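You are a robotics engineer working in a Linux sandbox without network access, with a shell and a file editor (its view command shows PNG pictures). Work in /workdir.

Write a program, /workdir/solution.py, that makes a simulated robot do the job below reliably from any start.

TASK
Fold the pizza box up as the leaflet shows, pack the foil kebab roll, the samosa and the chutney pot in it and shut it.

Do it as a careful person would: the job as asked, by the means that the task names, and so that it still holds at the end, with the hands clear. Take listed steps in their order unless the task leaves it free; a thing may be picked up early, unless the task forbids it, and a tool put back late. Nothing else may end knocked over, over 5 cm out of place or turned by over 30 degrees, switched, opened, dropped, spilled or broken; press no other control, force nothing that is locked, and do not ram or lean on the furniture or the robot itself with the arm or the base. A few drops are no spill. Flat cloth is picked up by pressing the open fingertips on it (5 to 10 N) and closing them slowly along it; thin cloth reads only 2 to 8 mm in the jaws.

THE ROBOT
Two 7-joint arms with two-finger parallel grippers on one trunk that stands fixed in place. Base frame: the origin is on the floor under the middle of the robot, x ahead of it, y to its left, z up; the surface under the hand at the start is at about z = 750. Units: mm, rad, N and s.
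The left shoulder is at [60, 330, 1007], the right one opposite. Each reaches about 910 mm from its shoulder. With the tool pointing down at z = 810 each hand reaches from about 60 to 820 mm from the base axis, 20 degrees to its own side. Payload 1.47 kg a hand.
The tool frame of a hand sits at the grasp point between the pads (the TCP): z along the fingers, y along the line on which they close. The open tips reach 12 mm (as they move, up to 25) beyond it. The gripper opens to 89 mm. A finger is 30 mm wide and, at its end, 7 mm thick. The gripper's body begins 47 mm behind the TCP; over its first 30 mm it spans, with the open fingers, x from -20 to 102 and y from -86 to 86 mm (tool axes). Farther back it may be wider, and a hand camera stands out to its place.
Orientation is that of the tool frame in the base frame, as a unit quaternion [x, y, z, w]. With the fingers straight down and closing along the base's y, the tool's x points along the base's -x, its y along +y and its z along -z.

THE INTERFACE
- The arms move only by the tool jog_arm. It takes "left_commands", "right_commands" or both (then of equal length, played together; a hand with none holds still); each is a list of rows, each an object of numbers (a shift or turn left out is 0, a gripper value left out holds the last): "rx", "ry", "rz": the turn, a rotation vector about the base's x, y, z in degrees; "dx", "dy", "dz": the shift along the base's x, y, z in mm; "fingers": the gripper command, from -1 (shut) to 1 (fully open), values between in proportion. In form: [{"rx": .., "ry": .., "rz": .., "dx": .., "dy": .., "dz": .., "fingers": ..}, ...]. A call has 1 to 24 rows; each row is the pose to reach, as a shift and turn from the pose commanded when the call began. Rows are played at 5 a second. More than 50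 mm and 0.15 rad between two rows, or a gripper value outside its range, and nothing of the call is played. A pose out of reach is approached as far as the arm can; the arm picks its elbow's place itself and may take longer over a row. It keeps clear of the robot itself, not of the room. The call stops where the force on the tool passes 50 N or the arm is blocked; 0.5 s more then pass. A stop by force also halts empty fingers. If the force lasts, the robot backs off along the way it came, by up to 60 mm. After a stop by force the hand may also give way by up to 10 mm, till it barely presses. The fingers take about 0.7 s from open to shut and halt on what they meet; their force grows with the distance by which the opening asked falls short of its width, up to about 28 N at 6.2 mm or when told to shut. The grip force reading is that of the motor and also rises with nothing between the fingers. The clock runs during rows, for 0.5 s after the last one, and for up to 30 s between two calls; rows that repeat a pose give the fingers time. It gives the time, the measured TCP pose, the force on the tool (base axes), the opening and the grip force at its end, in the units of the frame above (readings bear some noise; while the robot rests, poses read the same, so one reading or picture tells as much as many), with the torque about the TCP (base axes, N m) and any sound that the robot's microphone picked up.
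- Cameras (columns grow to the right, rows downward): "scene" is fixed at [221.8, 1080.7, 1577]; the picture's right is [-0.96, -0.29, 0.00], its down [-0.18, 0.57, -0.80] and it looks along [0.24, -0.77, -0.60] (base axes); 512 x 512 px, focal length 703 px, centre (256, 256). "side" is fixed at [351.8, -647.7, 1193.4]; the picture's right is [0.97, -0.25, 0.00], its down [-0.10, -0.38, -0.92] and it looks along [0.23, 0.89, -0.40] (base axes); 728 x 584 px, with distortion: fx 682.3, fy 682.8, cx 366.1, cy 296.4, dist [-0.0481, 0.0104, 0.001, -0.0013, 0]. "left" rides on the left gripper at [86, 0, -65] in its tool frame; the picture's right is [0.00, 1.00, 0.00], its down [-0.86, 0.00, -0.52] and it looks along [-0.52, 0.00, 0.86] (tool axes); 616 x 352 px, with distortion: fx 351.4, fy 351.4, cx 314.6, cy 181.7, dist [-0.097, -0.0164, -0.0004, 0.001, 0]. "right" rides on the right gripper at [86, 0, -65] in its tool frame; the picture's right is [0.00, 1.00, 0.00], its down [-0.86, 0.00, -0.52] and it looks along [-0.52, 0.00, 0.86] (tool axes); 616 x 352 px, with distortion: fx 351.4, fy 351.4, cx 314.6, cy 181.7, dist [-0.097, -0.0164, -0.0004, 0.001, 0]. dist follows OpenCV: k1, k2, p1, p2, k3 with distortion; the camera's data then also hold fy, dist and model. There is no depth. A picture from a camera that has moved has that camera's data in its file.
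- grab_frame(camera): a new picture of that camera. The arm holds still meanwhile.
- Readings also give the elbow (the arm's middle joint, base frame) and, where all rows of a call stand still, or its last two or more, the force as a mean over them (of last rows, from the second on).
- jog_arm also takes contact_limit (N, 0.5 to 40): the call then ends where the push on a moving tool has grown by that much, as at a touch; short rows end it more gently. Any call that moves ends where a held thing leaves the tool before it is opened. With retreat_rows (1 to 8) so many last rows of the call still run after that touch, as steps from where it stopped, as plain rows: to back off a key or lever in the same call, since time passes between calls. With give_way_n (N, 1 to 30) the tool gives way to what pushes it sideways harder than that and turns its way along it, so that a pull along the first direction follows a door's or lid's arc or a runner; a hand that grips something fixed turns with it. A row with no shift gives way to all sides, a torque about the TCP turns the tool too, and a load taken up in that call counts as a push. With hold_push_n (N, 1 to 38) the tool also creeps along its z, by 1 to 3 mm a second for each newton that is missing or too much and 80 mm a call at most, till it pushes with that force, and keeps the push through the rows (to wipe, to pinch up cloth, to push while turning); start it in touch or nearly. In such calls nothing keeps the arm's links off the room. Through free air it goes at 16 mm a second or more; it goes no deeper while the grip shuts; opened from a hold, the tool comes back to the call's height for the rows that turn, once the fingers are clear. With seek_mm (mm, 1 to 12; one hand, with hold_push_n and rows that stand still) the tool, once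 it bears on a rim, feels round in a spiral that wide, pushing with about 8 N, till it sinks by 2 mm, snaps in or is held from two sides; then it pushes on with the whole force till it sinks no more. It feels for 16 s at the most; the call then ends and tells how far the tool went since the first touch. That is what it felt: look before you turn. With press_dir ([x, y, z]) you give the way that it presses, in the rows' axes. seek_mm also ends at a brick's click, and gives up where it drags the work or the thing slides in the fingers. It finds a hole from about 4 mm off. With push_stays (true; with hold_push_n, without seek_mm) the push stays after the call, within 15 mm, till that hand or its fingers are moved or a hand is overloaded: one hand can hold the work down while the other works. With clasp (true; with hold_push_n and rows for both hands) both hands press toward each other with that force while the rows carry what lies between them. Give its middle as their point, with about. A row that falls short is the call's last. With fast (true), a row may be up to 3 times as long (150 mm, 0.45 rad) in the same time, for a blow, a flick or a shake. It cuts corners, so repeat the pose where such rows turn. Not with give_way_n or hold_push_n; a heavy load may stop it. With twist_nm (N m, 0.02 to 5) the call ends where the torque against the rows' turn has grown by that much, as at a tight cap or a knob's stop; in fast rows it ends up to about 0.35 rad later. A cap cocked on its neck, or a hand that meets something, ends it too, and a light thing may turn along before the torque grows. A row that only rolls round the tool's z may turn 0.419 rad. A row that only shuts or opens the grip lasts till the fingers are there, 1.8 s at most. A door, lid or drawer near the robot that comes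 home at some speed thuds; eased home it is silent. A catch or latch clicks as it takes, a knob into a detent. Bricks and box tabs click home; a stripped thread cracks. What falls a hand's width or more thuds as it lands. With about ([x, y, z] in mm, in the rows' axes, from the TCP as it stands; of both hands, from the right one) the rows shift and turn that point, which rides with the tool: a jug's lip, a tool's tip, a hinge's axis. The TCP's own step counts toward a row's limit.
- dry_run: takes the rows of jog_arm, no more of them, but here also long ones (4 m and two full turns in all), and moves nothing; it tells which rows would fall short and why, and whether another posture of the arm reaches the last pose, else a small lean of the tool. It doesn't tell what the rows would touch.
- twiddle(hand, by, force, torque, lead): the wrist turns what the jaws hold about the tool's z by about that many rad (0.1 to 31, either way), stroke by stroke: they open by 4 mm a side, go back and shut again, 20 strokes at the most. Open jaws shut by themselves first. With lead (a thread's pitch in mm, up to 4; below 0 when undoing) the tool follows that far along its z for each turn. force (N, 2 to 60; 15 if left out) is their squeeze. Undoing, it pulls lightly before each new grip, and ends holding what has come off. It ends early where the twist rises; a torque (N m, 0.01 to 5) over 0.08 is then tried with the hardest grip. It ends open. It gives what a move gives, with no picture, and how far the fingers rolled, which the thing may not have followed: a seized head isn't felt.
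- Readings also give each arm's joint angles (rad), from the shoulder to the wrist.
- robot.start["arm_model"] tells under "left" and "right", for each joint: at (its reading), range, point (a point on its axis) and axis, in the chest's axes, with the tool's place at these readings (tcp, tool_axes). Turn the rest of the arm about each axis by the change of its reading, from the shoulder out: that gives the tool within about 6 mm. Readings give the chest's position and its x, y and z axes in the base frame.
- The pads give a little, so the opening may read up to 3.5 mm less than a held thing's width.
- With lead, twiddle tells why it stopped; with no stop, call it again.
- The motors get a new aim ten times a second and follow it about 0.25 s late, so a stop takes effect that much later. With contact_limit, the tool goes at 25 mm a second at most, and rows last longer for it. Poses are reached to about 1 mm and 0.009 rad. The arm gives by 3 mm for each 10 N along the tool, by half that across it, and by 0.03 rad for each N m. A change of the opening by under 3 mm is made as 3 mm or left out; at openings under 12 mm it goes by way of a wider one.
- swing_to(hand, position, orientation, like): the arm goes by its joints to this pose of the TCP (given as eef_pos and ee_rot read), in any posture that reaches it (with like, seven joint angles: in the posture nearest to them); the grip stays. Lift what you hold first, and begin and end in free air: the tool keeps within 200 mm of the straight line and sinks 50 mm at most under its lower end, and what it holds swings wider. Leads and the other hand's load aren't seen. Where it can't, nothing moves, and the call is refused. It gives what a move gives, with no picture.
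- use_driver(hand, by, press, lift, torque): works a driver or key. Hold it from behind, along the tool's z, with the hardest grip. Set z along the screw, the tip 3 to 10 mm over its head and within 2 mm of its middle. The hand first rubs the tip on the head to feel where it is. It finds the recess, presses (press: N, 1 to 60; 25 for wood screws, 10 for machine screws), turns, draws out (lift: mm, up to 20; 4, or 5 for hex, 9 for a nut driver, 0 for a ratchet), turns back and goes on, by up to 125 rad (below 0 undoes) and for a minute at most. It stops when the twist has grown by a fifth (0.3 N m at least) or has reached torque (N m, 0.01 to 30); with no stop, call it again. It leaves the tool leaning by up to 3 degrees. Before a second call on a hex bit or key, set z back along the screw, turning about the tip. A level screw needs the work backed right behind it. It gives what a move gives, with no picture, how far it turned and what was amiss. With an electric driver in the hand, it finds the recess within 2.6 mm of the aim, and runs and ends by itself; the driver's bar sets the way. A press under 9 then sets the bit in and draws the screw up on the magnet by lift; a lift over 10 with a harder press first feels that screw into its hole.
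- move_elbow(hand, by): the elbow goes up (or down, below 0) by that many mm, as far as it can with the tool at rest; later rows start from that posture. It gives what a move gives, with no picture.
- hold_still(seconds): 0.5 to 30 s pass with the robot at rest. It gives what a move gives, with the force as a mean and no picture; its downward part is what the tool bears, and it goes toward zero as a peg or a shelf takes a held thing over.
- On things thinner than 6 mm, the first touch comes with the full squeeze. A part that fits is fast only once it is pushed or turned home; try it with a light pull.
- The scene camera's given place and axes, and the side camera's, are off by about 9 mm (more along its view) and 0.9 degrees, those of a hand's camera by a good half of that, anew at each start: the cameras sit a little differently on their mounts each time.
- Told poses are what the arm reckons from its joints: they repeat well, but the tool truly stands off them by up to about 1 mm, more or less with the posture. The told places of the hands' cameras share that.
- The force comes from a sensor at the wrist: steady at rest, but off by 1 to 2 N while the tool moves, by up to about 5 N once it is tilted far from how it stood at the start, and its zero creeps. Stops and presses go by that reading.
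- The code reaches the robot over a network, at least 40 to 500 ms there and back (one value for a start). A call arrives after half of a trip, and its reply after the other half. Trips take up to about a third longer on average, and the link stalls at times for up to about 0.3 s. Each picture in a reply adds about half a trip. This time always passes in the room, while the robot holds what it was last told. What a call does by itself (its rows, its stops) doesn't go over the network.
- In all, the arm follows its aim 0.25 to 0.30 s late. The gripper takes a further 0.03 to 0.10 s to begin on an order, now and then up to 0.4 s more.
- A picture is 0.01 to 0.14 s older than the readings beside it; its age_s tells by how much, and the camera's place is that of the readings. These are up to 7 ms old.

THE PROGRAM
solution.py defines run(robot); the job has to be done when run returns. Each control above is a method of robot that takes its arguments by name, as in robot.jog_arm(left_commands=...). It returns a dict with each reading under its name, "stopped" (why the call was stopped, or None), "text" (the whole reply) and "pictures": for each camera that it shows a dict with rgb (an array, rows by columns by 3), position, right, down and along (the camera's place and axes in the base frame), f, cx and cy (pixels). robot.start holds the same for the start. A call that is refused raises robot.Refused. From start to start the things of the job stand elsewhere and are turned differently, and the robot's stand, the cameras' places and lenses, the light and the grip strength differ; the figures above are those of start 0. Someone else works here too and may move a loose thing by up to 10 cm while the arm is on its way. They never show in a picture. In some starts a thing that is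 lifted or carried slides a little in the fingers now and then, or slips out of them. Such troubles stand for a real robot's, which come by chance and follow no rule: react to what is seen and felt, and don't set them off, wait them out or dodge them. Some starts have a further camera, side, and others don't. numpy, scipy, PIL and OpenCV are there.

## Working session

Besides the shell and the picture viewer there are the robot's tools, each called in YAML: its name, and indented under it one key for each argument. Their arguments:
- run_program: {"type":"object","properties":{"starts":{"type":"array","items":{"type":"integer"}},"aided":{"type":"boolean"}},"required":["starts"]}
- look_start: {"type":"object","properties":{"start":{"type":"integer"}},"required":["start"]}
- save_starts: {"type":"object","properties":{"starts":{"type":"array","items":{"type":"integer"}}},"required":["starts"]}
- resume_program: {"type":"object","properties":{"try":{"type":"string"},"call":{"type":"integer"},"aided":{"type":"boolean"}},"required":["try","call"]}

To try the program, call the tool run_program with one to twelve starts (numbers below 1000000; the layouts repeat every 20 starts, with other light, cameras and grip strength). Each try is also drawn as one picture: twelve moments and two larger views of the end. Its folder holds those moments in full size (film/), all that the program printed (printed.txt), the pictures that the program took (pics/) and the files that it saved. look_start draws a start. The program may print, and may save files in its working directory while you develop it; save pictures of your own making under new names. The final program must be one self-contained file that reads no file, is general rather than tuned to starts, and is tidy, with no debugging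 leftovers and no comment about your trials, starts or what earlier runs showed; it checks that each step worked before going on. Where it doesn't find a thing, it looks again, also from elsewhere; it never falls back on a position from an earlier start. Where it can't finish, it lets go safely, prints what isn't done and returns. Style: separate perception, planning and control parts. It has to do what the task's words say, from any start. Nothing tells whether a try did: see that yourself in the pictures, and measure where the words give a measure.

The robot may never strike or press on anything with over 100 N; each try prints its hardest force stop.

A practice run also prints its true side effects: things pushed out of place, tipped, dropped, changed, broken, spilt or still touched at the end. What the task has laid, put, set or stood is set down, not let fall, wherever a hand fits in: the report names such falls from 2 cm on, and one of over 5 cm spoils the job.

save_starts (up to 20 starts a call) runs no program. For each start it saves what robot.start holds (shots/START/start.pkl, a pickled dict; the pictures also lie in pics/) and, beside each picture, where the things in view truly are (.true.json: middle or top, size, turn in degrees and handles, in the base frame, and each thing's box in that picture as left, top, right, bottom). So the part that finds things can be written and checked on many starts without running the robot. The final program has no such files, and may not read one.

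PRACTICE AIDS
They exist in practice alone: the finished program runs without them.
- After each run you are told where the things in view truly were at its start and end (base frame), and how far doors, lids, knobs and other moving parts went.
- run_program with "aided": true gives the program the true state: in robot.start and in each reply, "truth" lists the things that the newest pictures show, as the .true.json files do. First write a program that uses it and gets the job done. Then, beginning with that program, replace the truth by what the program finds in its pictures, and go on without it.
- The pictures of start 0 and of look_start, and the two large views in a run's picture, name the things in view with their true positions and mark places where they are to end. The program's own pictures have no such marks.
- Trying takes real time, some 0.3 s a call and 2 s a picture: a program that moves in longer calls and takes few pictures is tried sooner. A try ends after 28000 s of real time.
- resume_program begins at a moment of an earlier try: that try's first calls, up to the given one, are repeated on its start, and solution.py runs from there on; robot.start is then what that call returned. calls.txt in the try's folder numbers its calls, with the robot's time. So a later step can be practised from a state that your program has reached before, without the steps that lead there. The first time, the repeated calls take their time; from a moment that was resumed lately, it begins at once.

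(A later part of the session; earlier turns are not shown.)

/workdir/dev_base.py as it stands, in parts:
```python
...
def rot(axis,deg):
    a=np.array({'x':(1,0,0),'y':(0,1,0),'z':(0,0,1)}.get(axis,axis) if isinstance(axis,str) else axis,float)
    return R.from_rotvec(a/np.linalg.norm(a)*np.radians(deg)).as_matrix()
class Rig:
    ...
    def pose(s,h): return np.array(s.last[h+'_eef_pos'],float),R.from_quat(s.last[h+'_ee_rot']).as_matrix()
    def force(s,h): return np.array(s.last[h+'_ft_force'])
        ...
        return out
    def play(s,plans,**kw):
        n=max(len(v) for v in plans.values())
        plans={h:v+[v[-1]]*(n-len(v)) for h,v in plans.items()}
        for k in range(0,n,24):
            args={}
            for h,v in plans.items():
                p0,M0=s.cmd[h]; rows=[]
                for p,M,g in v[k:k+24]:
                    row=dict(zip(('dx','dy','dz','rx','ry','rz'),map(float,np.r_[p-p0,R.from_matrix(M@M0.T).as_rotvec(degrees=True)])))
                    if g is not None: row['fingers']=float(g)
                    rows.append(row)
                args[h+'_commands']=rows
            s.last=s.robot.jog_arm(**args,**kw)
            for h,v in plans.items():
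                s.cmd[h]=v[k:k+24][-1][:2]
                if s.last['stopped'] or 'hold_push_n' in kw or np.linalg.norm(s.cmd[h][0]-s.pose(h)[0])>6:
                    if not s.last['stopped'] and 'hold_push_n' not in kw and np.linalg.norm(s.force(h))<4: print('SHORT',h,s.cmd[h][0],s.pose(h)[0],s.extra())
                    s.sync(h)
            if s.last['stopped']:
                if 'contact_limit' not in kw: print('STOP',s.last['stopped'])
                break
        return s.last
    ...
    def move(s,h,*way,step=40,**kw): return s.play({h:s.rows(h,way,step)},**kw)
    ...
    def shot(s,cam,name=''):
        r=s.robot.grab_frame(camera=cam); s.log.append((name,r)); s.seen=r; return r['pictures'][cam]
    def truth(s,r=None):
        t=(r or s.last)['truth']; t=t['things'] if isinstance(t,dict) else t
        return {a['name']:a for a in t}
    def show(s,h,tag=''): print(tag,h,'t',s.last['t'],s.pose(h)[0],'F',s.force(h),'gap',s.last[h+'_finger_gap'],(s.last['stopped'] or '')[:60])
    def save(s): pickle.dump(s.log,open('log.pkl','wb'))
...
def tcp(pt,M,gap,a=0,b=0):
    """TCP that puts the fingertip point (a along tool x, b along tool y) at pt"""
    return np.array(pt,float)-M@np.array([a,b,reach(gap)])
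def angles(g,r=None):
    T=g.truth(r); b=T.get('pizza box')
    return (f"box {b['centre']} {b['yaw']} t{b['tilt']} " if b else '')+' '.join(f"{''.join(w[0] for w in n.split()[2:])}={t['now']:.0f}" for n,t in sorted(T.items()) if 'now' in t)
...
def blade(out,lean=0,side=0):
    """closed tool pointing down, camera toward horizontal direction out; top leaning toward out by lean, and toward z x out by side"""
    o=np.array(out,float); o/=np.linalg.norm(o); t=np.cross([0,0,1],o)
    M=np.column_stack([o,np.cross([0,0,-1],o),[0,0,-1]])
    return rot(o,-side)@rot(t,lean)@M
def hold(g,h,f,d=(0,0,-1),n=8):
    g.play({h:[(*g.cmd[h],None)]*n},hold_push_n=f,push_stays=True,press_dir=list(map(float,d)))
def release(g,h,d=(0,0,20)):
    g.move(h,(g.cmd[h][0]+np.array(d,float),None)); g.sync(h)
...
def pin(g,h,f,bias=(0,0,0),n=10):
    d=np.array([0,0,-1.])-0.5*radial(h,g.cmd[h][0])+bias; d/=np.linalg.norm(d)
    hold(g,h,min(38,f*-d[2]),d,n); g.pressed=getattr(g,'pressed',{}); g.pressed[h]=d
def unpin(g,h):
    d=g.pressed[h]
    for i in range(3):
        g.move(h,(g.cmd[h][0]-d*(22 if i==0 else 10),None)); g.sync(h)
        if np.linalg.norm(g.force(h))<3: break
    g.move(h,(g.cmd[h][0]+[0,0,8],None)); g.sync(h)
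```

resume_program:
  try: "014_start0"
  call: 9
  aided: true

```text
start 0: the program ran to its end; ended at 23 s after 1 calls; force stops 1, the hardest at 50 N; side effects: pizza box is still touched; picture: runs/016_start0/film.png
truly, at the start (base frame, mm): pizza box middle [503.0, 51.0, 751.0], turned 15.0 degrees; foil kebab roll middle [725.0, 146.0, 764.0], turned -95.0 degrees; pizza box inside top [503.0, 52.0, 753.0], turned 15.0 degrees; samosa middle [682.0, 258.0, 764.0], turned 103.0 degrees; chutney pot middle [718.0, -86.0, 764.0], turned -30.0 degrees; toothpick holder middle [429.0, -161.0, 764.0], turned -46.0 degrees; holder cap middle [405.0, -184.0, 764.0], turned -49.0 degrees; pizza box left front ear middle [421.0, -98.0, 751.0], turned to -0.0 degrees (shut 90.0, open 0.0); pizza box inner wall middle [551.0, -126.0, 751.0], turned to -0.0 degrees (shut 90.0, open 0.0); pizza box wall top middle [543.0, -97.0, 751.0], turned to -0.0 degrees (shut 90.0, open 0.0); pizza box front wall middle [535.0, -68.0, 751.0], turned to -0.0 degrees (shut 90.0, open 0.0); curry plate middle [446.0, -317.0, 764.0], turned -50.0 degrees; peach saucer middle [595.0, -195.0, 761.0], turned -90.0 degrees; jug lid middle [632.0, -402.0, 970.0], turned 28.0 degrees; pizza box left side middle [389.0, 20.0, 751.0], turned to 0.0 degrees (shut 90.0, open 0.0); pizza box left lid wing middle [336.0, 259.0, 751.0], turned to 0.0 degrees (shut 90.0, open 0.0)
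truly, at the end (base frame, mm): pizza box middle [503.0, 51.0, 751.0], turned 15.0 degrees; foil kebab roll middle [725.0, 146.0, 764.0], turned -95.0 degrees; pizza box inside top [503.0, 52.0, 753.0], turned 15.0 degrees; samosa middle [682.0, 258.0, 764.0], turned 103.0 degrees; chutney pot middle [718.0, -86.0, 764.0], turned -30.0 degrees; pizza box left side middle [389.0, 20.0, 752.0], turned to 0.0 degrees (shut 90.0, open 0.0); pizza box right side middle [617.0, 81.0, 752.0], turned to 0.0 degrees (shut 90.0, open 0.0); pizza box left front ear middle [421.0, -98.0, 752.0], turned to -0.0 degrees (shut 90.0, open 0.0); pizza box back wall middle [471.0, 170.0, 751.0], turned to 0.0 degrees (shut 90.0, open 0.0); pizza box front wall middle [535.0, -68.0, 752.0], turned to 0.0 degrees (shut 90.0, open 0.0); pizza box left back ear middle [357.0, 139.0, 752.0], turned to 0.0 degrees (shut 90.0, open 0.0); pizza box wall top middle [543.0, -97.0, 752.0], turned to -0.0 degrees (shut 90.0, open 0.0); pizza box right back ear middle [585.0, 200.0, 752.0], turned to 0.0 degrees (shut 90.0, open 0.0); toothpick holder middle [429.0, -161.0, 764.0], turned -46.0 degrees; pizza box right front ear middle [649.0, -37.0, 752.0], turned to 0.0 degrees (shut 90.0, open 0.0); holder cap middle [405.0, -184.0, 764.0], turned -49.0 degrees
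truly, parts that move: pizza box left front ear turns from 90 (shut) to 0 (open) degrees: -0 at the start, -0 to -0 on the way, -0 at the end; pizza box inner wall turns from 90 (shut) to 0 (open) degrees: -0 at the start, -0 to -0 on the way, -0 at the end; pizza box wall top turns from 90 (shut) to 0 (open) degrees: -0 at the start, -0 to -0 on the way, -0 at the end; pizza box front wall turns from 90 (shut) to 0 (open) degrees: -0 at the start, -0 to -0 on the way, 0 at the end; pizza box left side turns from 90 (shut) to 0 (open) degrees: 0 at the start, 0 to 0 on the way, 0 at the end; pizza box left lid wing turns from 90 (shut) to 0 (open) degrees: 0 at the start, 0 to 0 on the way, 0 at the end; pizza box back wall turns from 90 (shut) to 0 (open) degrees: -0 at the start, -0 to -0 on the way, 0 at the end; pizza box right back ear turns from 90 (shut) to 0 (open) degrees: 0 at the start, 0 to 0 on the way, 0 at the end
t: 21.1
left_eef_pos: [514.9, 57.1, 781.0]
left_ee_rot: [0.595, 0.771, -0.129, 0.188]
left_ft_force: [0.5, -2.5, 31.7]
left_still pressing with: 28.6
left_moment: [0.01, -0.01, 0.0]
left_finger_gap: 0.0
left_gripper_force: 21.5
left_joint angles: [0.52, 0.391, -0.009, 2.204, 1.018, 0.367, 1.408]
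left_elbow: [199.0, 251.1, 1258.0]
right_eef_pos: [349.5, -16.0, 784.1]
right_ee_rot: [-0.131, 0.991, -0.001, 0.002]
right_ft_force: [0.2, 0.1, -0.1]
right_moment: [-0.01, 0.02, 0.01]
right_finger_gap: 0.0
right_gripper_force: 23.2
right_joint angles: [1.696, 0.302, -0.845, 2.391, 0.407, 0.585, -2.875]
right_elbow: [84.0, -206.0, 1276.0]
right joints allow a turn about the tool's z of: [6.283, -0.349]
chest position: [-0.5, -0.0, 1007.0]
chest axes: [[1.0, 0.0, 0.0005], [0.0, 1.0, 0.0001], [-0.0005, -0.0001, 1.0]]
t: 22.7
left_eef_pos: [514.6, 57.7, 781.6]
left_ee_rot: [0.595, 0.771, -0.129, 0.187]
left_ft_force: [-0.5, 0.3, 2.0]
left_moment: [0.05, 0.06, -0.01]
left_finger_gap: 0.0
left_gripper_force: 23.1
left_joint angles: [0.52, 0.387, -0.009, 2.208, 1.014, 0.367, 1.412]
left_elbow: [198.0, 250.8, 1259.1]
right_eef_pos: [350.7, -16.1, 774.9]
right_ee_rot: [-0.131, 0.991, -0.002, 0.002]
right_ft_force: [-0.9, -0.9, 4.1]
right_moment: [0.07, 0.05, 0.04]
right_finger_gap: 0.0
right_gripper_force: 0.0
right_joint angles: [1.667, 0.332, -0.81, 2.386, 0.443, 0.567, -2.901]
right_elbow: [84.9, -196.8, 1272.1]
right joints allow a turn about the tool's z of: [6.283, -0.349]
chest position: [-0.0, 0.1, 1007.0]
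chest axes: [[1.0, 0.0, 0.0], [0.0, 1.0, 0.0], [0.0, 0.0, 1.0]]
stops so far: 1, the hardest at 50 N
stopped in row 1 (right hand): the force on the tool passed its limit at 50 N (the readings are from after the stop); the commanded pose is now the measured one
```

```bash
cd /workdir
cat > exp.py <<'EOF'
def run(robot):
    g=Rig(robot)
    g.shot('scene'); g.last=robot.hold_still(seconds=.5)
    c2,B=np.array([503,51,750.]),rot('z',15)
    ML=B@blade((0,1,0),25)
    sg,name=-1,'left'
    MR=B@blade((sg,0,0)); ex=B[:,0]*sg
    def at(x,z): return tcp(c2+B@(sg*x,-15,z+.6),MR,0,a=-15)
    pin(g,'left',28,bias=0.3*ex); g.show('left')
    rs=lambda: g.truth().get(f'pizza box {name} side',{}).get('now',0)
    def rep(tag):
        f=B.T@g.force('right')*[sg,1,1]; q=B.T@(g.pose('right')[0]-at(0,0))*[sg,1,1]; t=np.radians(rs())
        print(tag,'ang',rs(),'tip',q,'F',f,'M %.3f'%(.053*(f[0]*np.sin(t)-f[2]*np.cos(t))),angles(g)[4:30],'H',B.T@g.force('left'),g.last['t'])
    for k in range(2):
        N=17 if k==0 else 12
        hold(g,'right',N,-ex,8); rep('push')
        p0=g.cmd['right'][0]
        rows=[(p0-ex*53*(1-np.cos(t))+[0,0,53*np.sin(t)],MR,None) for t in np.radians([8,16,24,30])]
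        g.play({'right':rows},hold_push_n=N,press_dir=list(-ex),push_stays=True); rep('prise')
        if k==1: break
        release(g,'right',ex*25); rep('rel')
        g.move('right',(at(152,20),MR),(at(152,2),MR),(at(148,2),MR)); rep('seat')
    g.move('right',(g.cmd['right'][0]+ex*8,None)); rep('ease')
    for a in (60,75,90):
        t=np.radians(a); r=53-3*max(0,(60-a)/30)
        g.move('right',(at(91.5+r*np.cos(t)+1.5*np.sin(t),min(r*np.sin(t)-10,40)),MR),step=6); rep(a)
    g.move('right',(at(130,40),MR),step=15); print('  back',rs())
    for x in (85,78,72,66):
        g.move('right',(at(x,40),MR),step=6); rep(x)
        g.move('right',(at(120,40),MR),step=15); print('  back',rs())
    g.last=robot.hold_still(seconds=20); print(angles(g))
    g.move('right',(at(120,120),MR))
    unpin(g,'left'); g.show('left')
    g.save()
EOF
cat dev_base.py exp.py > solution.py
```

```text
(no output)
```

resume_program:
  try: "015_start0"
  call: 10
  aided: true

```text
start 0: the program ran to its end; ended at 85 s after 26 calls; force stops 0; side effects: none; picture: runs/017_start0/film.png
truly, at the start (base frame, mm): pizza box middle [503.0, 51.0, 751.0], turned 15.0 degrees; foil kebab roll middle [725.0, 146.0, 764.0], turned -95.0 degrees; pizza box inside top [503.0, 52.0, 753.0], turned 15.0 degrees; samosa middle [682.0, 258.0, 764.0], turned 103.0 degrees; chutney pot middle [718.0, -86.0, 764.0], turned -30.0 degrees; toothpick holder middle [429.0, -161.0, 764.0], turned -46.0 degrees; holder cap middle [405.0, -184.0, 764.0], turned -49.0 degrees; pizza box left front ear middle [421.0, -98.0, 751.0], turned to -0.0 degrees (shut 90.0, open 0.0); pizza box inner wall middle [551.0, -126.0, 751.0], turned to -0.0 degrees (shut 90.0, open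 0.0); pizza box wall top middle [543.0, -97.0, 751.0], turned to -0.0 degrees (shut 90.0, open 0.0); pizza box front wall middle [535.0, -68.0, 751.0], turned to -0.0 degrees (shut 90.0, open 0.0); curry plate middle [446.0, -317.0, 764.0], turned -50.0 degrees; peach saucer middle [595.0, -195.0, 761.0], turned -90.0 degrees; jug lid middle [632.0, -402.0, 970.0], turned 28.0 degrees; pizza box left side middle [389.0, 20.0, 751.0], turned to 0.0 degrees (shut 90.0, open 0.0); pizza box left lid wing middle [336.0, 259.0, 751.0], turned to 0.0 degrees (shut 90.0, open 0.0)
truly, at the end (base frame, mm): pizza box middle [503.0, 52.0, 751.0], turned 15.0 degrees; foil kebab roll middle [725.0, 146.0, 764.0], turned -95.0 degrees; pizza box inside top [503.0, 53.0, 753.0], turned 15.0 degrees; samosa middle [682.0, 258.0, 764.0], turned 103.0 degrees; chutney pot middle [718.0, -86.0, 764.0], turned -30.0 degrees; pizza box right side middle [617.0, 83.0, 752.0], turned to 0.2 degrees (shut 90.0, open 0.0); pizza box back wall middle [471.0, 170.0, 752.0], turned to 0.0 degrees (shut 90.0, open 0.0); pizza box front wall middle [536.0, -67.0, 752.0], turned to 0.0 degrees (shut 90.0, open 0.0); pizza box left side middle [389.0, 20.0, 753.0], turned to 3.9 degrees (shut 90.0, open 0.0); pizza box wall top middle [544.0, -96.0, 752.0], turned to -0.0 degrees (shut 90.0, open 0.0); pizza box right back ear middle [585.0, 201.0, 752.0], turned to 0.0 degrees (shut 90.0, open 0.0); pizza box right front ear middle [650.0, -36.0, 752.0], turned to -0.0 degrees (shut 90.0, open 0.0); pizza box left back ear middle [357.0, 139.0, 753.0], turned to 0.0 degrees (shut 90.0, open 0.0); pizza box left front ear middle [422.0, -98.0, 753.0], turned to 0.0 degrees (shut 90.0, open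 0.0); pizza box inner wall middle [552.0, -125.0, 752.0], turned to -0.0 degrees (shut 90.0, open 0.0); toothpick holder middle [429.0, -161.0, 764.0], turned -46.0 degrees
truly, parts that move: pizza box left front ear turns from 90 (shut) to 0 (open) degrees: -0 at the start, -0 to -0 on the way, 0 at the end; pizza box inner wall turns from 90 (shut) to 0 (open) degrees: -0 at the start, -0 to -0 on the way, -0 at the end; pizza box wall top turns from 90 (shut) to 0 (open) degrees: -0 at the start, -0 to -0 on the way, -0 at the end; pizza box front wall turns from 90 (shut) to 0 (open) degrees: -0 at the start, -0 to -0 on the way, 0 at the end; pizza box left side turns from 90 (shut) to 0 (open) degrees: 0 at the start, 0 to 3.9 on the way, 3.9 at the end; pizza box left lid wing turns from 90 (shut) to 0 (open) degrees: 0 at the start, 0 to 0 on the way, 0 at the end; pizza box back wall turns from 90 (shut) to 0 (open) degrees: -0 at the start, -0 to 0.1 on the way, 0 at the end; pizza box right back ear turns from 90 (shut) to 0 (open) degrees: 0 at the start, 0 to 0 on the way, 0 at the end
 left t 25.3 [509.3  55.5 781.1] F [ 7.8 -1.7 21.4] gap 0.0 
push ang -0.0 tip [143.2  -0.9   0.1] F [17.9 -3.1 10. ] M -0.530 [503.0, 51.0, 751.0] 15.0  H [ 7.7 -3.8 20.7] 27.7
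prise ang 2.0 tip [129.1  -0.6  26.9] F [-0.1  0.1  0. ] M -0.000 [504.0, 51.0, 751.0] 15.0  H [ 6.8 -3.4 22.5] 29.4
SHORT right [343.8  -7.9 801.6] [350.5  -6.2 801.7] []
rel ang 2.0 tip [147.1  -0.8  27. ] F [ 0.1 -0.3  0.1] M -0.005 [504.0, 51.0, 751.0] 15.0  H [ 6.4 -3.2 22.9] 30.5
seat ang 2.0 tip [147.7   0.    1.8] F [-0.   0.   0.4] M -0.021 [504.0, 51.0, 751.0] 15.0  H [ 6.4 -3.2 22.9] 32.0
push ang -0.0 tip [141.9   0.    0.4] F [12.6 -2.   4.4] M -0.233 [504.0, 51.0, 751.0] 15.0  H [ 6.8 -3.2 22.4] 34.5
prise ang 3.8 tip [130.6   0.1  28.1] F [-0.3 -0.1  0.3] M -0.017 [504.0, 51.0, 751.0] 15.0  H [ 6.2 -2.7 23.5] 36.1
ease ang 3.8 tip [133.2   0.1  28.2] F [-0.1 -0.   0.1] M -0.006 [504.0, 51.0, 751.0] 15.0  H [ 6.4 -3.2 22.8] 37.2
60 ang 3.8 tip [114.9   0.8  35.3] F [-0.1 -0.3  0.1] M -0.006 [504.0, 51.0, 751.0] 15.0  H [ 6.4 -3.1 23.1] 39.6
75 ang 3.8 tip [101.8   0.2  40. ] F [ 0.2 -0.3  0. ] M 0.001 [504.0, 51.0, 751.0] 15.0  H [ 6.2 -3.1 22.9] 41.2
90 ang 3.8 tip [88.2  0.6 40.1] F [0.3 0.1 0. ] M 0.001 [504.0, 51.0, 751.0] 15.0  H [ 6.1 -3.  23.1] 42.7
  back 3.8
85 ang 3.8 tip [79.9  0.5 39.6] F [-0.4  0.3  0. ] M -0.001 [504.0, 51.0, 751.0] 15.0  H [ 5.9 -2.8 23.6] 46.6
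  back 3.8
78 ang 3.8 tip [73.2  0.3 39.9] F [-0.2  0.1  0.1] M -0.006 [504.0, 51.0, 751.0] 15.0  H [ 5.8 -2.7 23.4] 50.4
  back 3.8
72 ang 3.8 tip [66.9  0.8 39.8] F [-0.   0.   0.3] M -0.016 [504.0, 51.0, 751.0] 15.0  H [ 5.6 -2.4 24. ] 54.5
  back 3.8
66 ang 3.8 tip [61.3  0.  39.8] F [0.1 0.1 0.1] M -0.005 [504.0, 51.0, 751.0] 15.0  H [ 5.6 -2.5 23.1] 58.8
  back 3.8
box [503.0, 52.0, 751.0] 15.0 t0 bw=0 fw=0 iw=-0 lbe=0 lfe=0 ls=4 rbe=0 rfe=-0 rs=0 wt=-0
SHORT left [522.   52.3 798.8] [509.8  55.5 781.3] []
 left t 84.9 [510.2  55.7 789.2] F [-0.2  0.3 -0.3] gap 0.0
```

```bash
cd /workdir && cat runs/010_start0/printed.txt | head -60; sed -n '/^def run/,$p' runs/010_start0/solution.py; cat > exp.py <<'EOF'
def run(robot):
    g=Rig(robot)
    g.shot('scene'); g.last=robot.hold_still(seconds=.5)
    c2,B=np.array([503,51,750.]),rot('z',15)
    sg,name=-1,'left'
    MR=B@blade((sg,0,0)); ex=B[:,0]*sg
    def at(x,z): return tcp(c2+B@(sg*x,-15,z+.6),MR,0,a=-15)
    pin(g,'left',32,bias=0.2*ex); g.show('left')
    rs=lambda: g.truth().get(f'pizza box {name} side',{}).get('now',0)
    def rep(tag):
        f=B.T@g.force('right')*[sg,1,1]; q=B.T@(g.pose('right')[0]-at(0,0))*[sg,1,1]; t=np.radians(rs())
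        print(tag,'ang',rs(),'tip',q,'F',f,'T %.1f Rad %.1f'%(f[0]*np.sin(t)-f[2]*np.cos(t),f[0]*np.cos(t)+f[2]*np.sin(t)),'rel z %.1f'%(q[2]-1.5-53*np.sin(t)),angles(g)[4:30],g.last['t'])
    p=g.cmd['right'][0].copy()
    def go(p):
        g.play({'right':[(p,MR,None)]}); g.cmd['right']=(p.copy(),MR)
    for i in range(5):
        p=p-ex*3.5+[0,0,1.0*(i>1)]; go(p); rep('in')
    for i in range(16):
        p=p+[0,0,2]-ex*0.04*i; go(p); rep('up')
    g.shot('right')
    g.save()
EOF
cat dev_base.py exp.py > solution.py
```

```text
 left t 15.3 [495.5  85.  768.3] F [-11.3   5.9  35.6] gap 89.7 
SHORT right [602.   32.3 767.6] [610.3  31.7 773.7] []
in ang 5.8 tip [141.9  -2.8   5.1] F [14.8  0.3 -0.4] M 0.100 box [503.0, 49.0, 751.0] 14.0 
SHORT right [601.1  32.1 774.9] [607.8  28.2 777.3] []
10 ang 10.0 tip [138.5  -5.5   8.7] F [22.3 -3.9  0.7] M 0.169 box [501.0, 48.0, 751.0] 13.0 
SHORT right [599.6  31.7 782. ] [605.5  27.6 784.3] []
20 ang 17.5 tip [136.2  -5.5  15.7] F [25.5 -9.4  3. ] M 0.255 box [501.0, 47.0, 751.0] 13.0 
SHORT right [596.8  31.  788.6] [601.7  26.6 792.3] []
30 ang 27.2 tip [132.2  -5.5  23.7] F [ 26.1 -14.9   7.7] M 0.270 box [500.0, 47.0, 751.0] 13.0 
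STOP stopped in row 5 (right hand): the arm was blocked; the commanded pose is now the measured one
45 ang 14.3 tip [123.9  -2.1  32.5] F [ 0.  -0.2 -0.8] M 0.042 box [500.0, 48.0, 751.0] 13.0 
60 ang 14.3 tip [116.6   0.1  33.5] F [0.  0.1 0.1] M -0.005 box [500.0, 48.0, 751.0] 13.0 
75 ang 14.3 tip [107.3   0.3  33. ] F [ 0.1  0.2 -0.6] M 0.031 box [500.0, 48.0, 751.0] 13.0 
90 ang 14.3 tip [94.4  0.4 33.1] F [ 0.1 -0.  -0.4] M 0.022 box [500.0, 48.0, 751.0] 13.0 
  back 14.3
75 ang 14.3 tip [76.3 -0.1 33.1] F [ 0.4  0.2 -0.2] M 0.015 box [500.0, 48.0, 751.0] 13.0 
  back 14.3
65 ang 14.3 tip [66.6 -0.2 33. ] F [ 0.   0.  -0.2] M 0.010 box [501.0, 48.0, 751.0] 13.0 
  back 14.3
55 ang 14.3 tip [56.1  0.  33.1] F [-0.1  0.3 -0.3] M 0.014 box [501.0, 48.0, 751.0] 13.0 
  back 14.3
box [501.0, 48.0, 751.0] 13.0 t0 bw=0 fw=-0 iw=-0 lbe=0 lfe=-0 ls=0 l=-0 rbe=0 rfe=-0 rs=14 wt=-0
SHORT right [426.6 -14.7 767.6] [420.8 -17.6 767.3] ['stops so far: 1']
in ang 0.0 tip [140.4  -1.3  -1.3] F [14.1 -4.8  6. ] M -0.318 box [506.0, 50.0, 751.0] 14.0 
10 ang 1.9 tip [135.   -1.8   2. ] F [14.9 -7.   0. ] M 0.026 box [511.0, 52.0, 751.0] 15.0 
20 ang 9.4 tip [133.1  -2.    9.1] F [14.5 -7.1 -0.4] M 0.147 box [512.0, 52.0, 751.0] 15.0 
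30 ang 16.5 tip [130.7  -2.1  15.2] F [15.4 -7.3 -1. ] M 0.283 box [513.0, 53.0, 751.0] 15.0 
45 ang 29.0 tip [124.3  -1.9  25.8] F [17.8 -7.8  4.1] M 0.268 box [514.0, 53.0, 751.0] 15.0 
60 ang 37.1 tip [118.9  -1.9  31.3] F [20.9 -8.7  9.6] M 0.261 box [515.0, 54.0, 751.0] 16.0 
SHORT right [453.9  -7.3 800.6] [450.  -10.  805.1] ['stops so far: 1']
75 ang 45.4 tip [110.2  -1.6  36.5] F [ 27.  -10.8  20.5] M 0.256 box [518.0, 56.0, 751.0] 16.0 
STOP stopped in row 4 (right hand): the force on the tool passed its limit at 50 N (the readings are from after the stop); the commanded pose is now the measured one
90 ang 30.0 tip [99.5 -2.  41.9] F [-0.6  0.6 -0.3] M -0.001 box [518.0, 56.0, 751.0] 16.0 
  back 30.0
75 ang 30.0 tip [76.2  0.2 32.9] F [ 0.   0.7 -0.1] M 0.005 box [518.0, 56.0, 751.0] 16.0 
  back 30.0
65 ang 30.0 tip [66.4  0.1 33. ] F [-0.1  0.3  0.1] M -0.007 box [518.0, 56.0, 751.0] 16.0 
  back 30.0
55 ang 30.0 tip [56.2  0.1 32.9] F [0.1 0.3 0. ] M 0.003 box [518.0, 56.0, 751.0] 16.0 
  back 30.0
box [519.0, 56.0, 751.0] 16.0 t0 bw=0 fw=0 iw=-0 lbe=0 lfe=0 ls=30 rbe=0 rs=14 wt=-0
def run(robot):
    g=Rig(robot)
    L0=frame((0,0,-1),(1,0,0)); R0=frame((0,0,-1),(-1,0,0))
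    c2=np.array([503,51,750.]); B=rot('z',15)
    g.play({'left':[(*g.cmd['left'],None)]*6},hold_push_n=35,push_stays=True,press_dir=[0,0,-1]); g.show('left')
    g.shot('scene')
    for sg,name in ((1,'right'),(-1,'left')):
        MR=B@rot('y',4*sg)@rot('x',15)@R0
        def at(x,z): return tcp(c2+B@(sg*x,-55,z),MR,88.8,a=15,b=-44.4*sg)
        g.move('right',(g.cmd['right'][0]*[1,1,0]+[0,0,860],None),(at(152,80),MR),(at(152,10),MR),(at(152,0.3),MR))
        g.move('right',(at(134,-1),MR),step=3)
        rs=lambda: g.truth().get(f'pizza box {name} side',{}).get('now')
        def rep(tag):
            f=B.T@g.force('right')*[sg,1,1]; q=B.T@(g.pose('right')[0]-at(0,0))*[sg,1,1]; t=np.radians(rs())
            print(tag,'ang',rs(),'tip',q,'F',f,'M %.3f'%(.053*(f[0]*np.sin(t)-f[2]*np.cos(t))),angles(g)[:30])
        rep('in')
        for a in (10,20,30,45,60,75,90):
            r=53-11*min(1,(90-a)/45); t=np.radians(a)
            g.move('right',(at(91.5+r*np.cos(t)+1.5*np.sin(t),min(-1+r*np.sin(t),32)),MR),step=3); rep(a)
        g.move('right',(at(150,32),MR),step=15); print('  back',rs())
        for x in (75,65,55):
            g.move('right',(at(x,32),MR),step=5); rep(x)
            g.move('right',(at(145,32),MR),step=15); print('  back',rs())
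        g.last=robot.hold_still(seconds=10); print(angles(g))
    g.save()
```

resume_program:
  try: "015_start0"
  call: 10
  aided: true

```text
start 0: the program ran to its end; ended at 49 s after 25 calls; force stops 0; side effects: pizza box is still touched; picture: runs/018_start0/film.png
truly, at the start (base frame, mm): pizza box middle [503.0, 51.0, 751.0], turned 15.0 degrees; foil kebab roll middle [725.0, 146.0, 764.0], turned -95.0 degrees; pizza box inside top [503.0, 52.0, 753.0], turned 15.0 degrees; samosa middle [682.0, 258.0, 764.0], turned 103.0 degrees; chutney pot middle [718.0, -86.0, 764.0], turned -30.0 degrees; toothpick holder middle [429.0, -161.0, 764.0], turned -46.0 degrees; holder cap middle [405.0, -184.0, 764.0], turned -49.0 degrees; pizza box left front ear middle [421.0, -98.0, 751.0], turned to -0.0 degrees (shut 90.0, open 0.0); pizza box inner wall middle [551.0, -126.0, 751.0], turned to -0.0 degrees (shut 90.0, open 0.0); pizza box wall top middle [543.0, -97.0, 751.0], turned to -0.0 degrees (shut 90.0, open 0.0); pizza box front wall middle [535.0, -68.0, 751.0], turned to -0.0 degrees (shut 90.0, open 0.0); curry plate middle [446.0, -317.0, 764.0], turned -50.0 degrees; peach saucer middle [595.0, -195.0, 761.0], turned -90.0 degrees; jug lid middle [632.0, -402.0, 970.0], turned 28.0 degrees; pizza box left side middle [389.0, 20.0, 751.0], turned to 0.0 degrees (shut 90.0, open 0.0); pizza box left lid wing middle [336.0, 259.0, 751.0], turned to 0.0 degrees (shut 90.0, open 0.0)
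truly, at the end (base frame, mm): pizza box middle [504.0, 51.0, 751.0], turned 15.0 degrees; foil kebab roll middle [725.0, 146.0, 764.0], turned -95.0 degrees; pizza box inside top [503.0, 53.0, 753.0], turned 15.0 degrees; samosa middle [682.0, 258.0, 764.0], turned 103.0 degrees; chutney pot middle [718.0, -86.0, 764.0], turned -30.0 degrees; pizza box left side middle [390.0, 21.0, 755.0], turned to 8.0 degrees (shut 90.0, open 0.0); pizza box right side middle [618.0, 82.0, 751.0], turned to 0.0 degrees (shut 90.0, open 0.0); pizza box back wall middle [472.0, 170.0, 751.0], turned to 0.0 degrees (shut 90.0, open 0.0); pizza box left front ear middle [422.0, -98.0, 755.0], turned to -0.0 degrees (shut 90.0, open 0.0); pizza box front wall middle [536.0, -68.0, 751.0], turned to -0.0 degrees (shut 90.0, open 0.0); pizza box left back ear middle [358.0, 139.0, 755.0], turned to 0.0 degrees (shut 90.0, open 0.0); pizza box wall top middle [544.0, -96.0, 752.0], turned to -0.0 degrees (shut 90.0, open 0.0); pizza box right back ear middle [586.0, 200.0, 752.0], turned to 0.0 degrees (shut 90.0, open 0.0); pizza box right front ear middle [650.0, -36.0, 752.0], turned to -0.0 degrees (shut 90.0, open 0.0); toothpick holder middle [429.0, -161.0, 764.0], turned -46.0 degrees; pizza box inner wall middle [552.0, -125.0, 752.0], turned to -0.0 degrees (shut 90.0, open 0.0)
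truly, parts that move: pizza box left front ear turns from 90 (shut) to 0 (open) degrees: -0 at the start, -0 to -0 on the way, -0 at the end; pizza box inner wall turns from 90 (shut) to 0 (open) degrees: -0 at the start, -0 to -0 on the way, -0 at the end; pizza box wall top turns from 90 (shut) to 0 (open) degrees: -0 at the start, -0 to -0 on the way, -0 at the end; pizza box front wall turns from 90 (shut) to 0 (open) degrees: -0 at the start, -0 to -0 on the way, -0 at the end; pizza box left side turns from 90 (shut) to 0 (open) degrees: 0 at the start, 0 to 27.5 on the way, 8 at the end; pizza box left lid wing turns from 90 (shut) to 0 (open) degrees: 0 at the start, 0 to 0 on the way, 0 at the end; pizza box right side turns from 90 (shut) to 0 (open) degrees: 0 at the start, 0 to 0 on the way, 0 at the end; pizza box back wall turns from 90 (shut) to 0 (open) degrees: -0 at the start, -0 to -0 on the way, 0 at the end
 left t 25.3 [509.8  55.5 781.1] F [ 6.2 -2.8 28. ] gap 0.0 
in ang 0.0 tip [146.   -0.9   0.6] F [-0.   0.1  0.2] T -0.2 Rad -0.0 rel z -0.9 [503.0, 51.0, 751.0] 15.0  26.3
in ang 0.0 tip [143.4  -1.1   0.2] F [ 1.9 -0.   0.3] T -0.3 Rad 1.9 rel z -1.3 [503.0, 51.0, 751.0] 15.0  27.4
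in ang 0.0 tip [143.2  -1.1   0.3] F [ 7.7 -0.5  0.7] T -0.7 Rad 7.7 rel z -1.2 [503.0, 51.0, 751.0] 15.0  28.5
in ang 0.0 tip [142.9  -1.1   0.4] F [14.3 -1.5  2.6] T -2.6 Rad 14.3 rel z -1.1 [503.0, 51.0, 751.0] 15.0  29.6
in ang 0.0 tip [143.   -0.9   0.5] F [19.3 -1.7  2.6] T -2.6 Rad 19.3 rel z -1.0 [503.0, 51.0, 751.0] 15.0  30.6
up ang 1.0 tip [142.6  -0.7   1.4] F [18.  -0.7 -0.3] T 0.6 Rad 18.0 rel z -1.0 [503.0, 51.0, 751.0] 15.0  31.7
up ang 3.0 tip [142.5  -0.8   3.5] F [18.1 -0.8 -0.4] T 1.3 Rad 18.1 rel z -0.8 [503.0, 51.0, 751.0] 15.0  32.8
up ang 5.1 tip [142.2  -0.9   5.3] F [17.6 -0.8 -0.5] T 2.1 Rad 17.5 rel z -0.9 [504.0, 51.0, 751.0] 15.0  33.8
up ang 7.3 tip [141.7  -0.9   7.2] F [17.1 -1.1 -0.6] T 2.8 Rad 16.9 rel z -1.0 [504.0, 51.0, 751.0] 15.0  34.9
up ang 9.8 tip [141.4  -0.9   9.6] F [15.5 -0.6 -1. ] T 3.6 Rad 15.1 rel z -0.9 [504.0, 51.0, 751.0] 15.0  36.0
up ang 12.1 tip [141.   -0.8  11.7] F [15.4 -0.3 -1.1] T 4.3 Rad 14.8 rel z -0.9 [504.0, 51.0, 751.0] 15.0  37.0
up ang 13.5 tip [140.7  -0.7  13. ] F [15.5 -0.5 -1.3] T 4.9 Rad 14.7 rel z -0.9 [504.0, 51.0, 751.0] 15.0  38.2
up ang 15.9 tip [140.   -0.6  15.1] F [15.6 -0.4 -1. ] T 5.2 Rad 14.8 rel z -0.9 [504.0, 51.0, 751.0] 15.0  39.2
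up ang 19.1 tip [139.2  -0.7  18. ] F [15.4 -0.8 -0.5] T 5.5 Rad 14.4 rel z -0.8 [504.0, 51.0, 751.0] 15.0  40.3
up ang 21.8 tip [138.7  -0.7  20.1] F [14.4 -0.8  0.1] T 5.3 Rad 13.4 rel z -1.1 [504.0, 51.0, 751.0] 15.0  41.4
up ang 24.7 tip [137.3  -0.6  22.6] F [14.3 -0.8  0.8] T 5.2 Rad 13.3 rel z -1.0 [504.0, 51.0, 751.0] 15.0  42.4
up ang 27.5 tip [136.5  -0.6  25. ] F [12.9 -0.6  0.7] T 5.3 Rad 11.8 rel z -1.0 [504.0, 51.0, 751.0] 15.0  43.5
up ang 8.0 tip [129.4  -0.5  29.4] F [0.3 0.1 0.2] T -0.2 Rad 0.3 rel z 20.5 [504.0, 51.0, 751.0] 15.0  44.7
up ang 8.0 tip [128.7  -0.5  30.9] F [-0.   0.1  0.1] T -0.1 Rad -0.0 rel z 22.0 [504.0, 51.0, 751.0] 15.0  46.5
up ang 8.0 tip [128.2   0.7  33.1] F [-0.   0.  -0.1] T 0.1 Rad -0.0 rel z 24.2 [504.0, 51.0, 751.0] 15.0  47.6
up ang 8.0 tip [127.3   0.2  35.2] F [ 0.1  0.1 -0.1] T 0.1 Rad 0.1 rel z 26.3 [504.0, 51.0, 751.0] 15.0  48.6
```

```bash
cd /workdir
cat > exp.py <<'EOF'
UP=np.array([0,0,1.])
class Flap:
    """worker tip coordinates in a hinge frame"""
    def __init__(s,g,h,o,ex,r,M,name):
        s.g,s.h,s.o,s.ex,s.r,s.M,s.name=g,h,np.array(o,float),ex,r,M,name
        s.A=np.column_stack([ex,np.cross(UP,ex),UP]); s.c=None
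    def to(s,q): return tcp(s.o+s.A@q,s.M,0,a=-15)
    def q(s): return s.A.T@(s.g.pose(s.h)[0]-s.to(np.zeros(3)))
    def f(s): return s.A.T@s.g.force(s.h)
    def go(s,*qs,step=40,tag=None):
        g=s.g
        if s.c is not None: g.cmd[s.h]=(s.to(s.c),s.M)
        g.play({s.h:g.rows(s.h,[(s.to(np.array(q,float)),s.M) for q in qs],step)},keep=True); s.c=np.array(qs[-1],float)
        if g.last['stopped']: s.c=s.q()
        if tag is not None:
            print(tag,'ang',g.truth().get('pizza box '+s.name,{}).get('now'),'cmd',s.c,'tip',s.q(),'F',s.f(),angles(g)[4:30],g.last['t'])
def fold(F,final):
    r=F.r
    F.go((r+6,0,5)); F.go((r+6,0,-1),step=2,tag='touch')
    z0=F.q()[2] if F.f()[2]>0.8 else 0.3
    F.go((r+6,0,z0),(r-3,0,z0),step=4,tag='in')
    def load(N,t,k=2.2):
        f=F.f(); u=np.array([np.cos(t),0,np.sin(t)])
        return -u*(N-f@u)/k+[0,f[1]/3,0]
    for i in range(4):
        if F.f()[0]>13: break
        F.go(F.c+load(17,0)*[1,1,0]+[0,0,max(0,F.f()[2]-1)/3],step=3,tag='load')
    x0=F.q()[0]-r; arc=lambda t:np.array([x0+r*np.cos(t),0,z0+r*np.sin(t)])
    ang=lambda: np.arcsin(np.clip((F.q()[2]-z0)/r,0,1))
    for a in (9,18,26,31):
        t=ang(); F.go(F.c+arc(np.radians(a))-arc(t)+load(17,t)+[0,0,max(0,F.f()[2])/3*(t<.03)],step=3.5,tag=a)
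    t=ang(); F.go(F.c+arc(t-np.radians(18))-arc(t)+load(8,t),step=5,tag='back')
    z=F.q()[2]
    F.go((x0+r+5,0,z),(x0+r+5,0,z0+1.5),(x0+r-3,0,z0+1.5),step=6,tag='seat')
    t0=np.radians(14); h0=r*np.sin(t0)-1.5
    for a in (30,45,60):
        t=np.radians(a); F.go((x0+r*np.cos(t)+1.5*np.sin(t)-4,0,z0+r*np.sin(t)-h0),step=5,tag=a)
    zt=r-13
    for a in (90,100,105,110,115):
        t=np.radians(a); F.go((x0+(zt-1.5)/np.tan(t)+1.5/np.sin(t)-4,0,z0+zt),step=7,tag=a)
        F.go((x0+25,0,z0+zt),step=8,tag='   free')
def run(robot):
    g=Rig(robot)
    g.shot('scene'); g.last=robot.hold_still(seconds=.5)
    c2,B=np.array([503,51,750.]),rot('z',15)
    sg,name=-1,'left'
    MR=B@blade((sg,0,0)); ex=B[:,0]*sg
    pin(g,'left',32,bias=0.15*ex); g.show('left')
    F=Flap(g,'right',c2+B@[sg*91.5,-5,0],ex,53,MR,name+' side')
    fold(F,110)
    g.last=robot.hold_still(seconds=20); print(angles(g))
    g.shot('right')
    g.save()
EOF
python3 - <<'EOF'
s=open('/workdir/dev_base.py').read()
s=s.replace("def play(s,plans,**kw):","def play(s,plans,keep=False,**kw):").replace("np.linalg.norm(s.cmd[h][0]-s.pose(h)[0])>6:","(not keep and np.linalg.norm(s.cmd[h][0]-s.pose(h)[0])>6):")
open('/workdir/dev_base.py','w').write(s)
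EOF
cat dev_base.py exp.py > solution.py
```

```text
(no output)
```

resume_program:
  try: "015_start0"
  call: 10
  aided: true

```text
start 0: the program ran to its end; ended at 87 s after 28 calls; force stops 0; side effects: pizza box is still touched; pizza box left side is still touched; picture: runs/019_start0/film.png
truly, at the start (base frame, mm): pizza box middle [503.0, 51.0, 751.0], turned 15.0 degrees; foil kebab roll middle [725.0, 146.0, 764.0], turned -95.0 degrees; pizza box inside top [503.0, 52.0, 753.0], turned 15.0 degrees; samosa middle [682.0, 258.0, 764.0], turned 103.0 degrees; chutney pot middle [718.0, -86.0, 764.0], turned -30.0 degrees; toothpick holder middle [429.0, -161.0, 764.0], turned -46.0 degrees; holder cap middle [405.0, -184.0, 764.0], turned -49.0 degrees; pizza box left front ear middle [421.0, -98.0, 751.0], turned to -0.0 degrees (shut 90.0, open 0.0); pizza box inner wall middle [551.0, -126.0, 751.0], turned to -0.0 degrees (shut 90.0, open 0.0); pizza box wall top middle [543.0, -97.0, 751.0], turned to -0.0 degrees (shut 90.0, open 0.0); pizza box front wall middle [535.0, -68.0, 751.0], turned to -0.0 degrees (shut 90.0, open 0.0); curry plate middle [446.0, -317.0, 764.0], turned -50.0 degrees; peach saucer middle [595.0, -195.0, 761.0], turned -90.0 degrees; jug lid middle [632.0, -402.0, 970.0], turned 28.0 degrees; pizza box left side middle [389.0, 20.0, 751.0], turned to 0.0 degrees (shut 90.0, open 0.0); pizza box left lid wing middle [336.0, 259.0, 751.0], turned to 0.0 degrees (shut 90.0, open 0.0)
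truly, at the end (base frame, mm): pizza box middle [503.0, 51.0, 751.0], turned 15.0 degrees; foil kebab roll middle [725.0, 146.0, 764.0], turned -95.0 degrees; pizza box inside top [503.0, 53.0, 753.0], turned 15.0 degrees; samosa middle [682.0, 258.0, 764.0], turned 103.0 degrees; chutney pot middle [718.0, -86.0, 764.0], turned -30.0 degrees; pizza box left side middle [403.0, 24.0, 775.0], turned to 63.5 degrees (shut 90.0, open 0.0); pizza box right side middle [617.0, 82.0, 752.0], turned to 0.1 degrees (shut 90.0, open 0.0); pizza box back wall middle [471.0, 170.0, 751.0], turned to 0.0 degrees (shut 90.0, open 0.0); pizza box left front ear middle [435.0, -94.0, 775.0], turned to -0.0 degrees (shut 90.0, open 0.0); pizza box front wall middle [535.0, -68.0, 751.0], turned to -0.0 degrees (shut 90.0, open 0.0); pizza box left back ear middle [372.0, 143.0, 775.0], turned to 0.0 degrees (shut 90.0, open 0.0); pizza box wall top middle [543.0, -97.0, 752.0], turned to -0.0 degrees (shut 90.0, open 0.0); pizza box right back ear middle [585.0, 200.0, 752.0], turned to 0.1 degrees (shut 90.0, open 0.0); pizza box right front ear middle [649.0, -37.0, 752.0], turned to -0.0 degrees (shut 90.0, open 0.0); toothpick holder middle [429.0, -161.0, 764.0], turned -46.0 degrees; pizza box inner wall middle [550.0, -125.0, 752.0], turned to -0.0 degrees (shut 90.0, open 0.0)
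truly, parts that move: pizza box left front ear turns from 90 (shut) to 0 (open) degrees: -0 at the start, -0 to -0 on the way, -0 at the end; pizza box inner wall turns from 90 (shut) to 0 (open) degrees: -0 at the start, -0 to -0 on the way, -0 at the end; pizza box wall top turns from 90 (shut) to 0 (open) degrees: -0 at the start, -0 to -0 on the way, -0 at the end; pizza box front wall turns from 90 (shut) to 0 (open) degrees: -0 at the start, -0 to -0 on the way, -0 at the end; pizza box left side turns from 90 (shut) to 0 (open) degrees: 0 at the start, 0 to 118.6 on the way, 63.5 at the end; pizza box left lid wing turns from 90 (shut) to 0 (open) degrees: 0 at the start, 0 to 0 on the way, 0 at the end; pizza box right side turns from 90 (shut) to 0 (open) degrees: 0 at the start, 0 to 0.1 on the way, 0.1 at the end; pizza box back wall turns from 90 (shut) to 0 (open) degrees: -0 at the start, -0 to 0.1 on the way, 0 at the end
eft t 25.3 [509.8  55.6 781.1] F [ 4.7 -2.8 28.5] gap 0.0 
touch ang 0.0 cmd [59.  0. -1.] tip [59.2 -1.9  0.5] F [-0.1 -0.3  2.2] [503.0, 51.0, 751.0] 15.0  28.6
in ang 0.0 cmd [50.   0.   0.5] tip [52.2 -1.2  0.5] F [4.1 0.7 1.5] [503.0, 51.0, 751.0] 15.0  30.2
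load ang -0.0 cmd [44.1  0.2  0.7] tip [51.8 -1.4  0.6] F [14.4  1.4  7.5] [503.0, 51.0, 751.0] 15.0  31.5
9 ang 6.9 cmd [42.3  0.7 11.4] tip [51.3 -1.3  7. ] F [14.4 -0.8 -1. ] [503.0, 51.0, 751.0] 15.0  33.1
18 ang 17.5 cmd [38.8  0.4 21.1] tip [48.7 -1.4 16.7] F [16.  -0.2 -0.3] [503.0, 51.0, 751.0] 15.0  34.7
26 ang 26.7 cmd [35.2  0.3 27.8] tip [45.7 -1.5 24.7] F [18.6  0.7  3.4] [503.0, 51.0, 751.0] 15.0  36.1
31 ang 32.7 cmd [33.9  0.6 31.2] tip [43.3 -1.6 29.5] F [17.4  0.7  4.7] [503.0, 51.0, 751.0] 15.0  37.4
back ang 18.4 cmd [44.2  0.8 18.3] tip [48.9 -1.5 17.5] F [9.1 0.  2.2] [504.0, 51.0, 751.0] 15.0  39.1
seat ang 11.6 cmd [48.8  0.   2. ] tip [50.7 -0.9  0.8] F [4.  1.7 0.8] [504.0, 51.0, 751.0] 15.0  41.6
30 ang 26.0 cmd [41.5  0.  15.7] tip [46.4 -0.8 13.5] F [9.  1.1 0.5] [504.0, 51.0, 751.0] 15.0  43.3
45 ang 41.6 cmd [33.4  0.  26.7] tip [38.7 -0.8 25.6] F [11.8  2.4  3.8] [504.0, 51.0, 751.0] 15.0  44.7
60 ang 61.3 cmd [22.6  0.  35.1] tip [25.3 -1.5 35.2] F [6.9 1.  3.2] [504.0, 51.0, 751.0] 15.0  46.2
90 ang 92.1 cmd [-3.7  0.  40.5] tip [-1.3 -2.1 39.4] F [ 4.8 -0.2  0.7] [504.0, 51.0, 751.0] 15.0  47.8
   free ang 63.1 cmd [23.8  0.  40.5] tip [24.3 -1.  40.2] F [ 0.9  0.3 -0.3] [504.0, 51.0, 751.0] 15.0  49.5
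100 ang 102.4 cmd [-10.4   0.   40.5] tip [-8.3 -1.9 39.9] F [ 4.7 -0.4 -0.1] [504.0, 51.0, 751.0] 15.0  51.4
   free ang 63.8 cmd [23.8  0.  40.5] tip [23.5 -1.1 40.1] F [ 0.3  0.1 -0.4] [503.0, 51.0, 751.0] 15.0  53.3
105 ang 107.2 cmd [-13.9   0.   40.5] tip [-11.5  -1.5  39. ] F [ 5.2  0.1 -1. ] [503.0, 51.0, 751.0] 15.0  55.4
   free ang 63.3 cmd [23.8  0.  40.5] tip [24.1 -1.3 40. ] F [ 0.8 -0.1 -0.3] [503.0, 51.0, 751.0] 15.0  57.2
110 ang 113.3 cmd [-17.6   0.   40.5] tip [-15.5  -1.3  39. ] F [ 4.8  0.3 -0.2] [503.0, 51.0, 751.0] 15.0  59.3
   free ang 64.1 cmd [23.8  0.  40.5] tip [23.4 -1.8 40.6] F [ 0.1 -0.2  0.2] [503.0, 51.0, 751.0] 15.0  61.4
115 ang 118.6 cmd [-21.5   0.   40.5] tip [-19.6  -1.8  39.1] F [4.5 0.7 0.3] [503.0, 51.0, 751.0] 15.0  63.6
   free ang 63.7 cmd [23.8  0.  40.5] tip [23.7 -1.3 40. ] F [ 0.2 -0.1  0. ] [503.0, 51.0, 751.0] 15.0  65.7
box [503.0, 51.0, 751.0] 15.0 t0 bw=0 fw=-0 iw=-0 lbe=0 lfe=-0 ls=64 rbe=0 rfe=-0 rs=0 wt=-0
```

```bash
cd /workdir && tail -8 runs/019_start0/calls.txt; python3 - <<'EOF'
s=open('/workdir/exp.py').read()
i=s.index('def run(robot)')
open('/workdir/dev_flap.py','w').write(s[:i])
EOF
cat > exp.py <<'EOF'
def run(robot):
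    g=Rig(robot)
    g.shot('scene'); g.last=robot.hold_still(seconds=.5)
    c2,B=np.array([503,51,750.]),rot('z',15)
    sg,name=-1,'left'
    MR=B@blade((sg,0,0)); ex=B[:,0]*sg
    F=Flap(g,'right',c2+B@[sg*91.5,-5,0],ex,53,MR,name+' side')
    for x in (-21.5,-17,-12,-6,0,6,12,18,24,30,36): F.go((x,0,40.5),step=4,tag='un')
    for x in (24,18,12,6,0,-6,-12,-18): F.go((x,0,40.5),step=4,tag='re')
    for i in range(3):
        g.last=robot.hold_still(seconds=10); print(F.f())
    for x in (-12,0,12,24,36): F.go((x,0,40.5),step=4,tag='un')
    F.go((-18,0,40.5),(-30,0,30),step=5,tag='re')
    F.go((-38,0,22),step=5,tag='re')
    F.go((-30,0,30),(-18,0,40),step=5,tag='un')
    for x in (-12,0,12,24,36): F.go((x,0,40.5),step=4,tag='un')
    g.save()
EOF
cat dev_base.py dev_flap.py exp.py > solution.py
```

```text
31 55.4 s jog_arm
32 57.2 s jog_arm
33 59.3 s jog_arm
34 61.4 s jog_arm
35 63.6 s jog_arm
36 65.7 s jog_arm
37 86.6 s hold_still
38 87.0 s grab_frame
```

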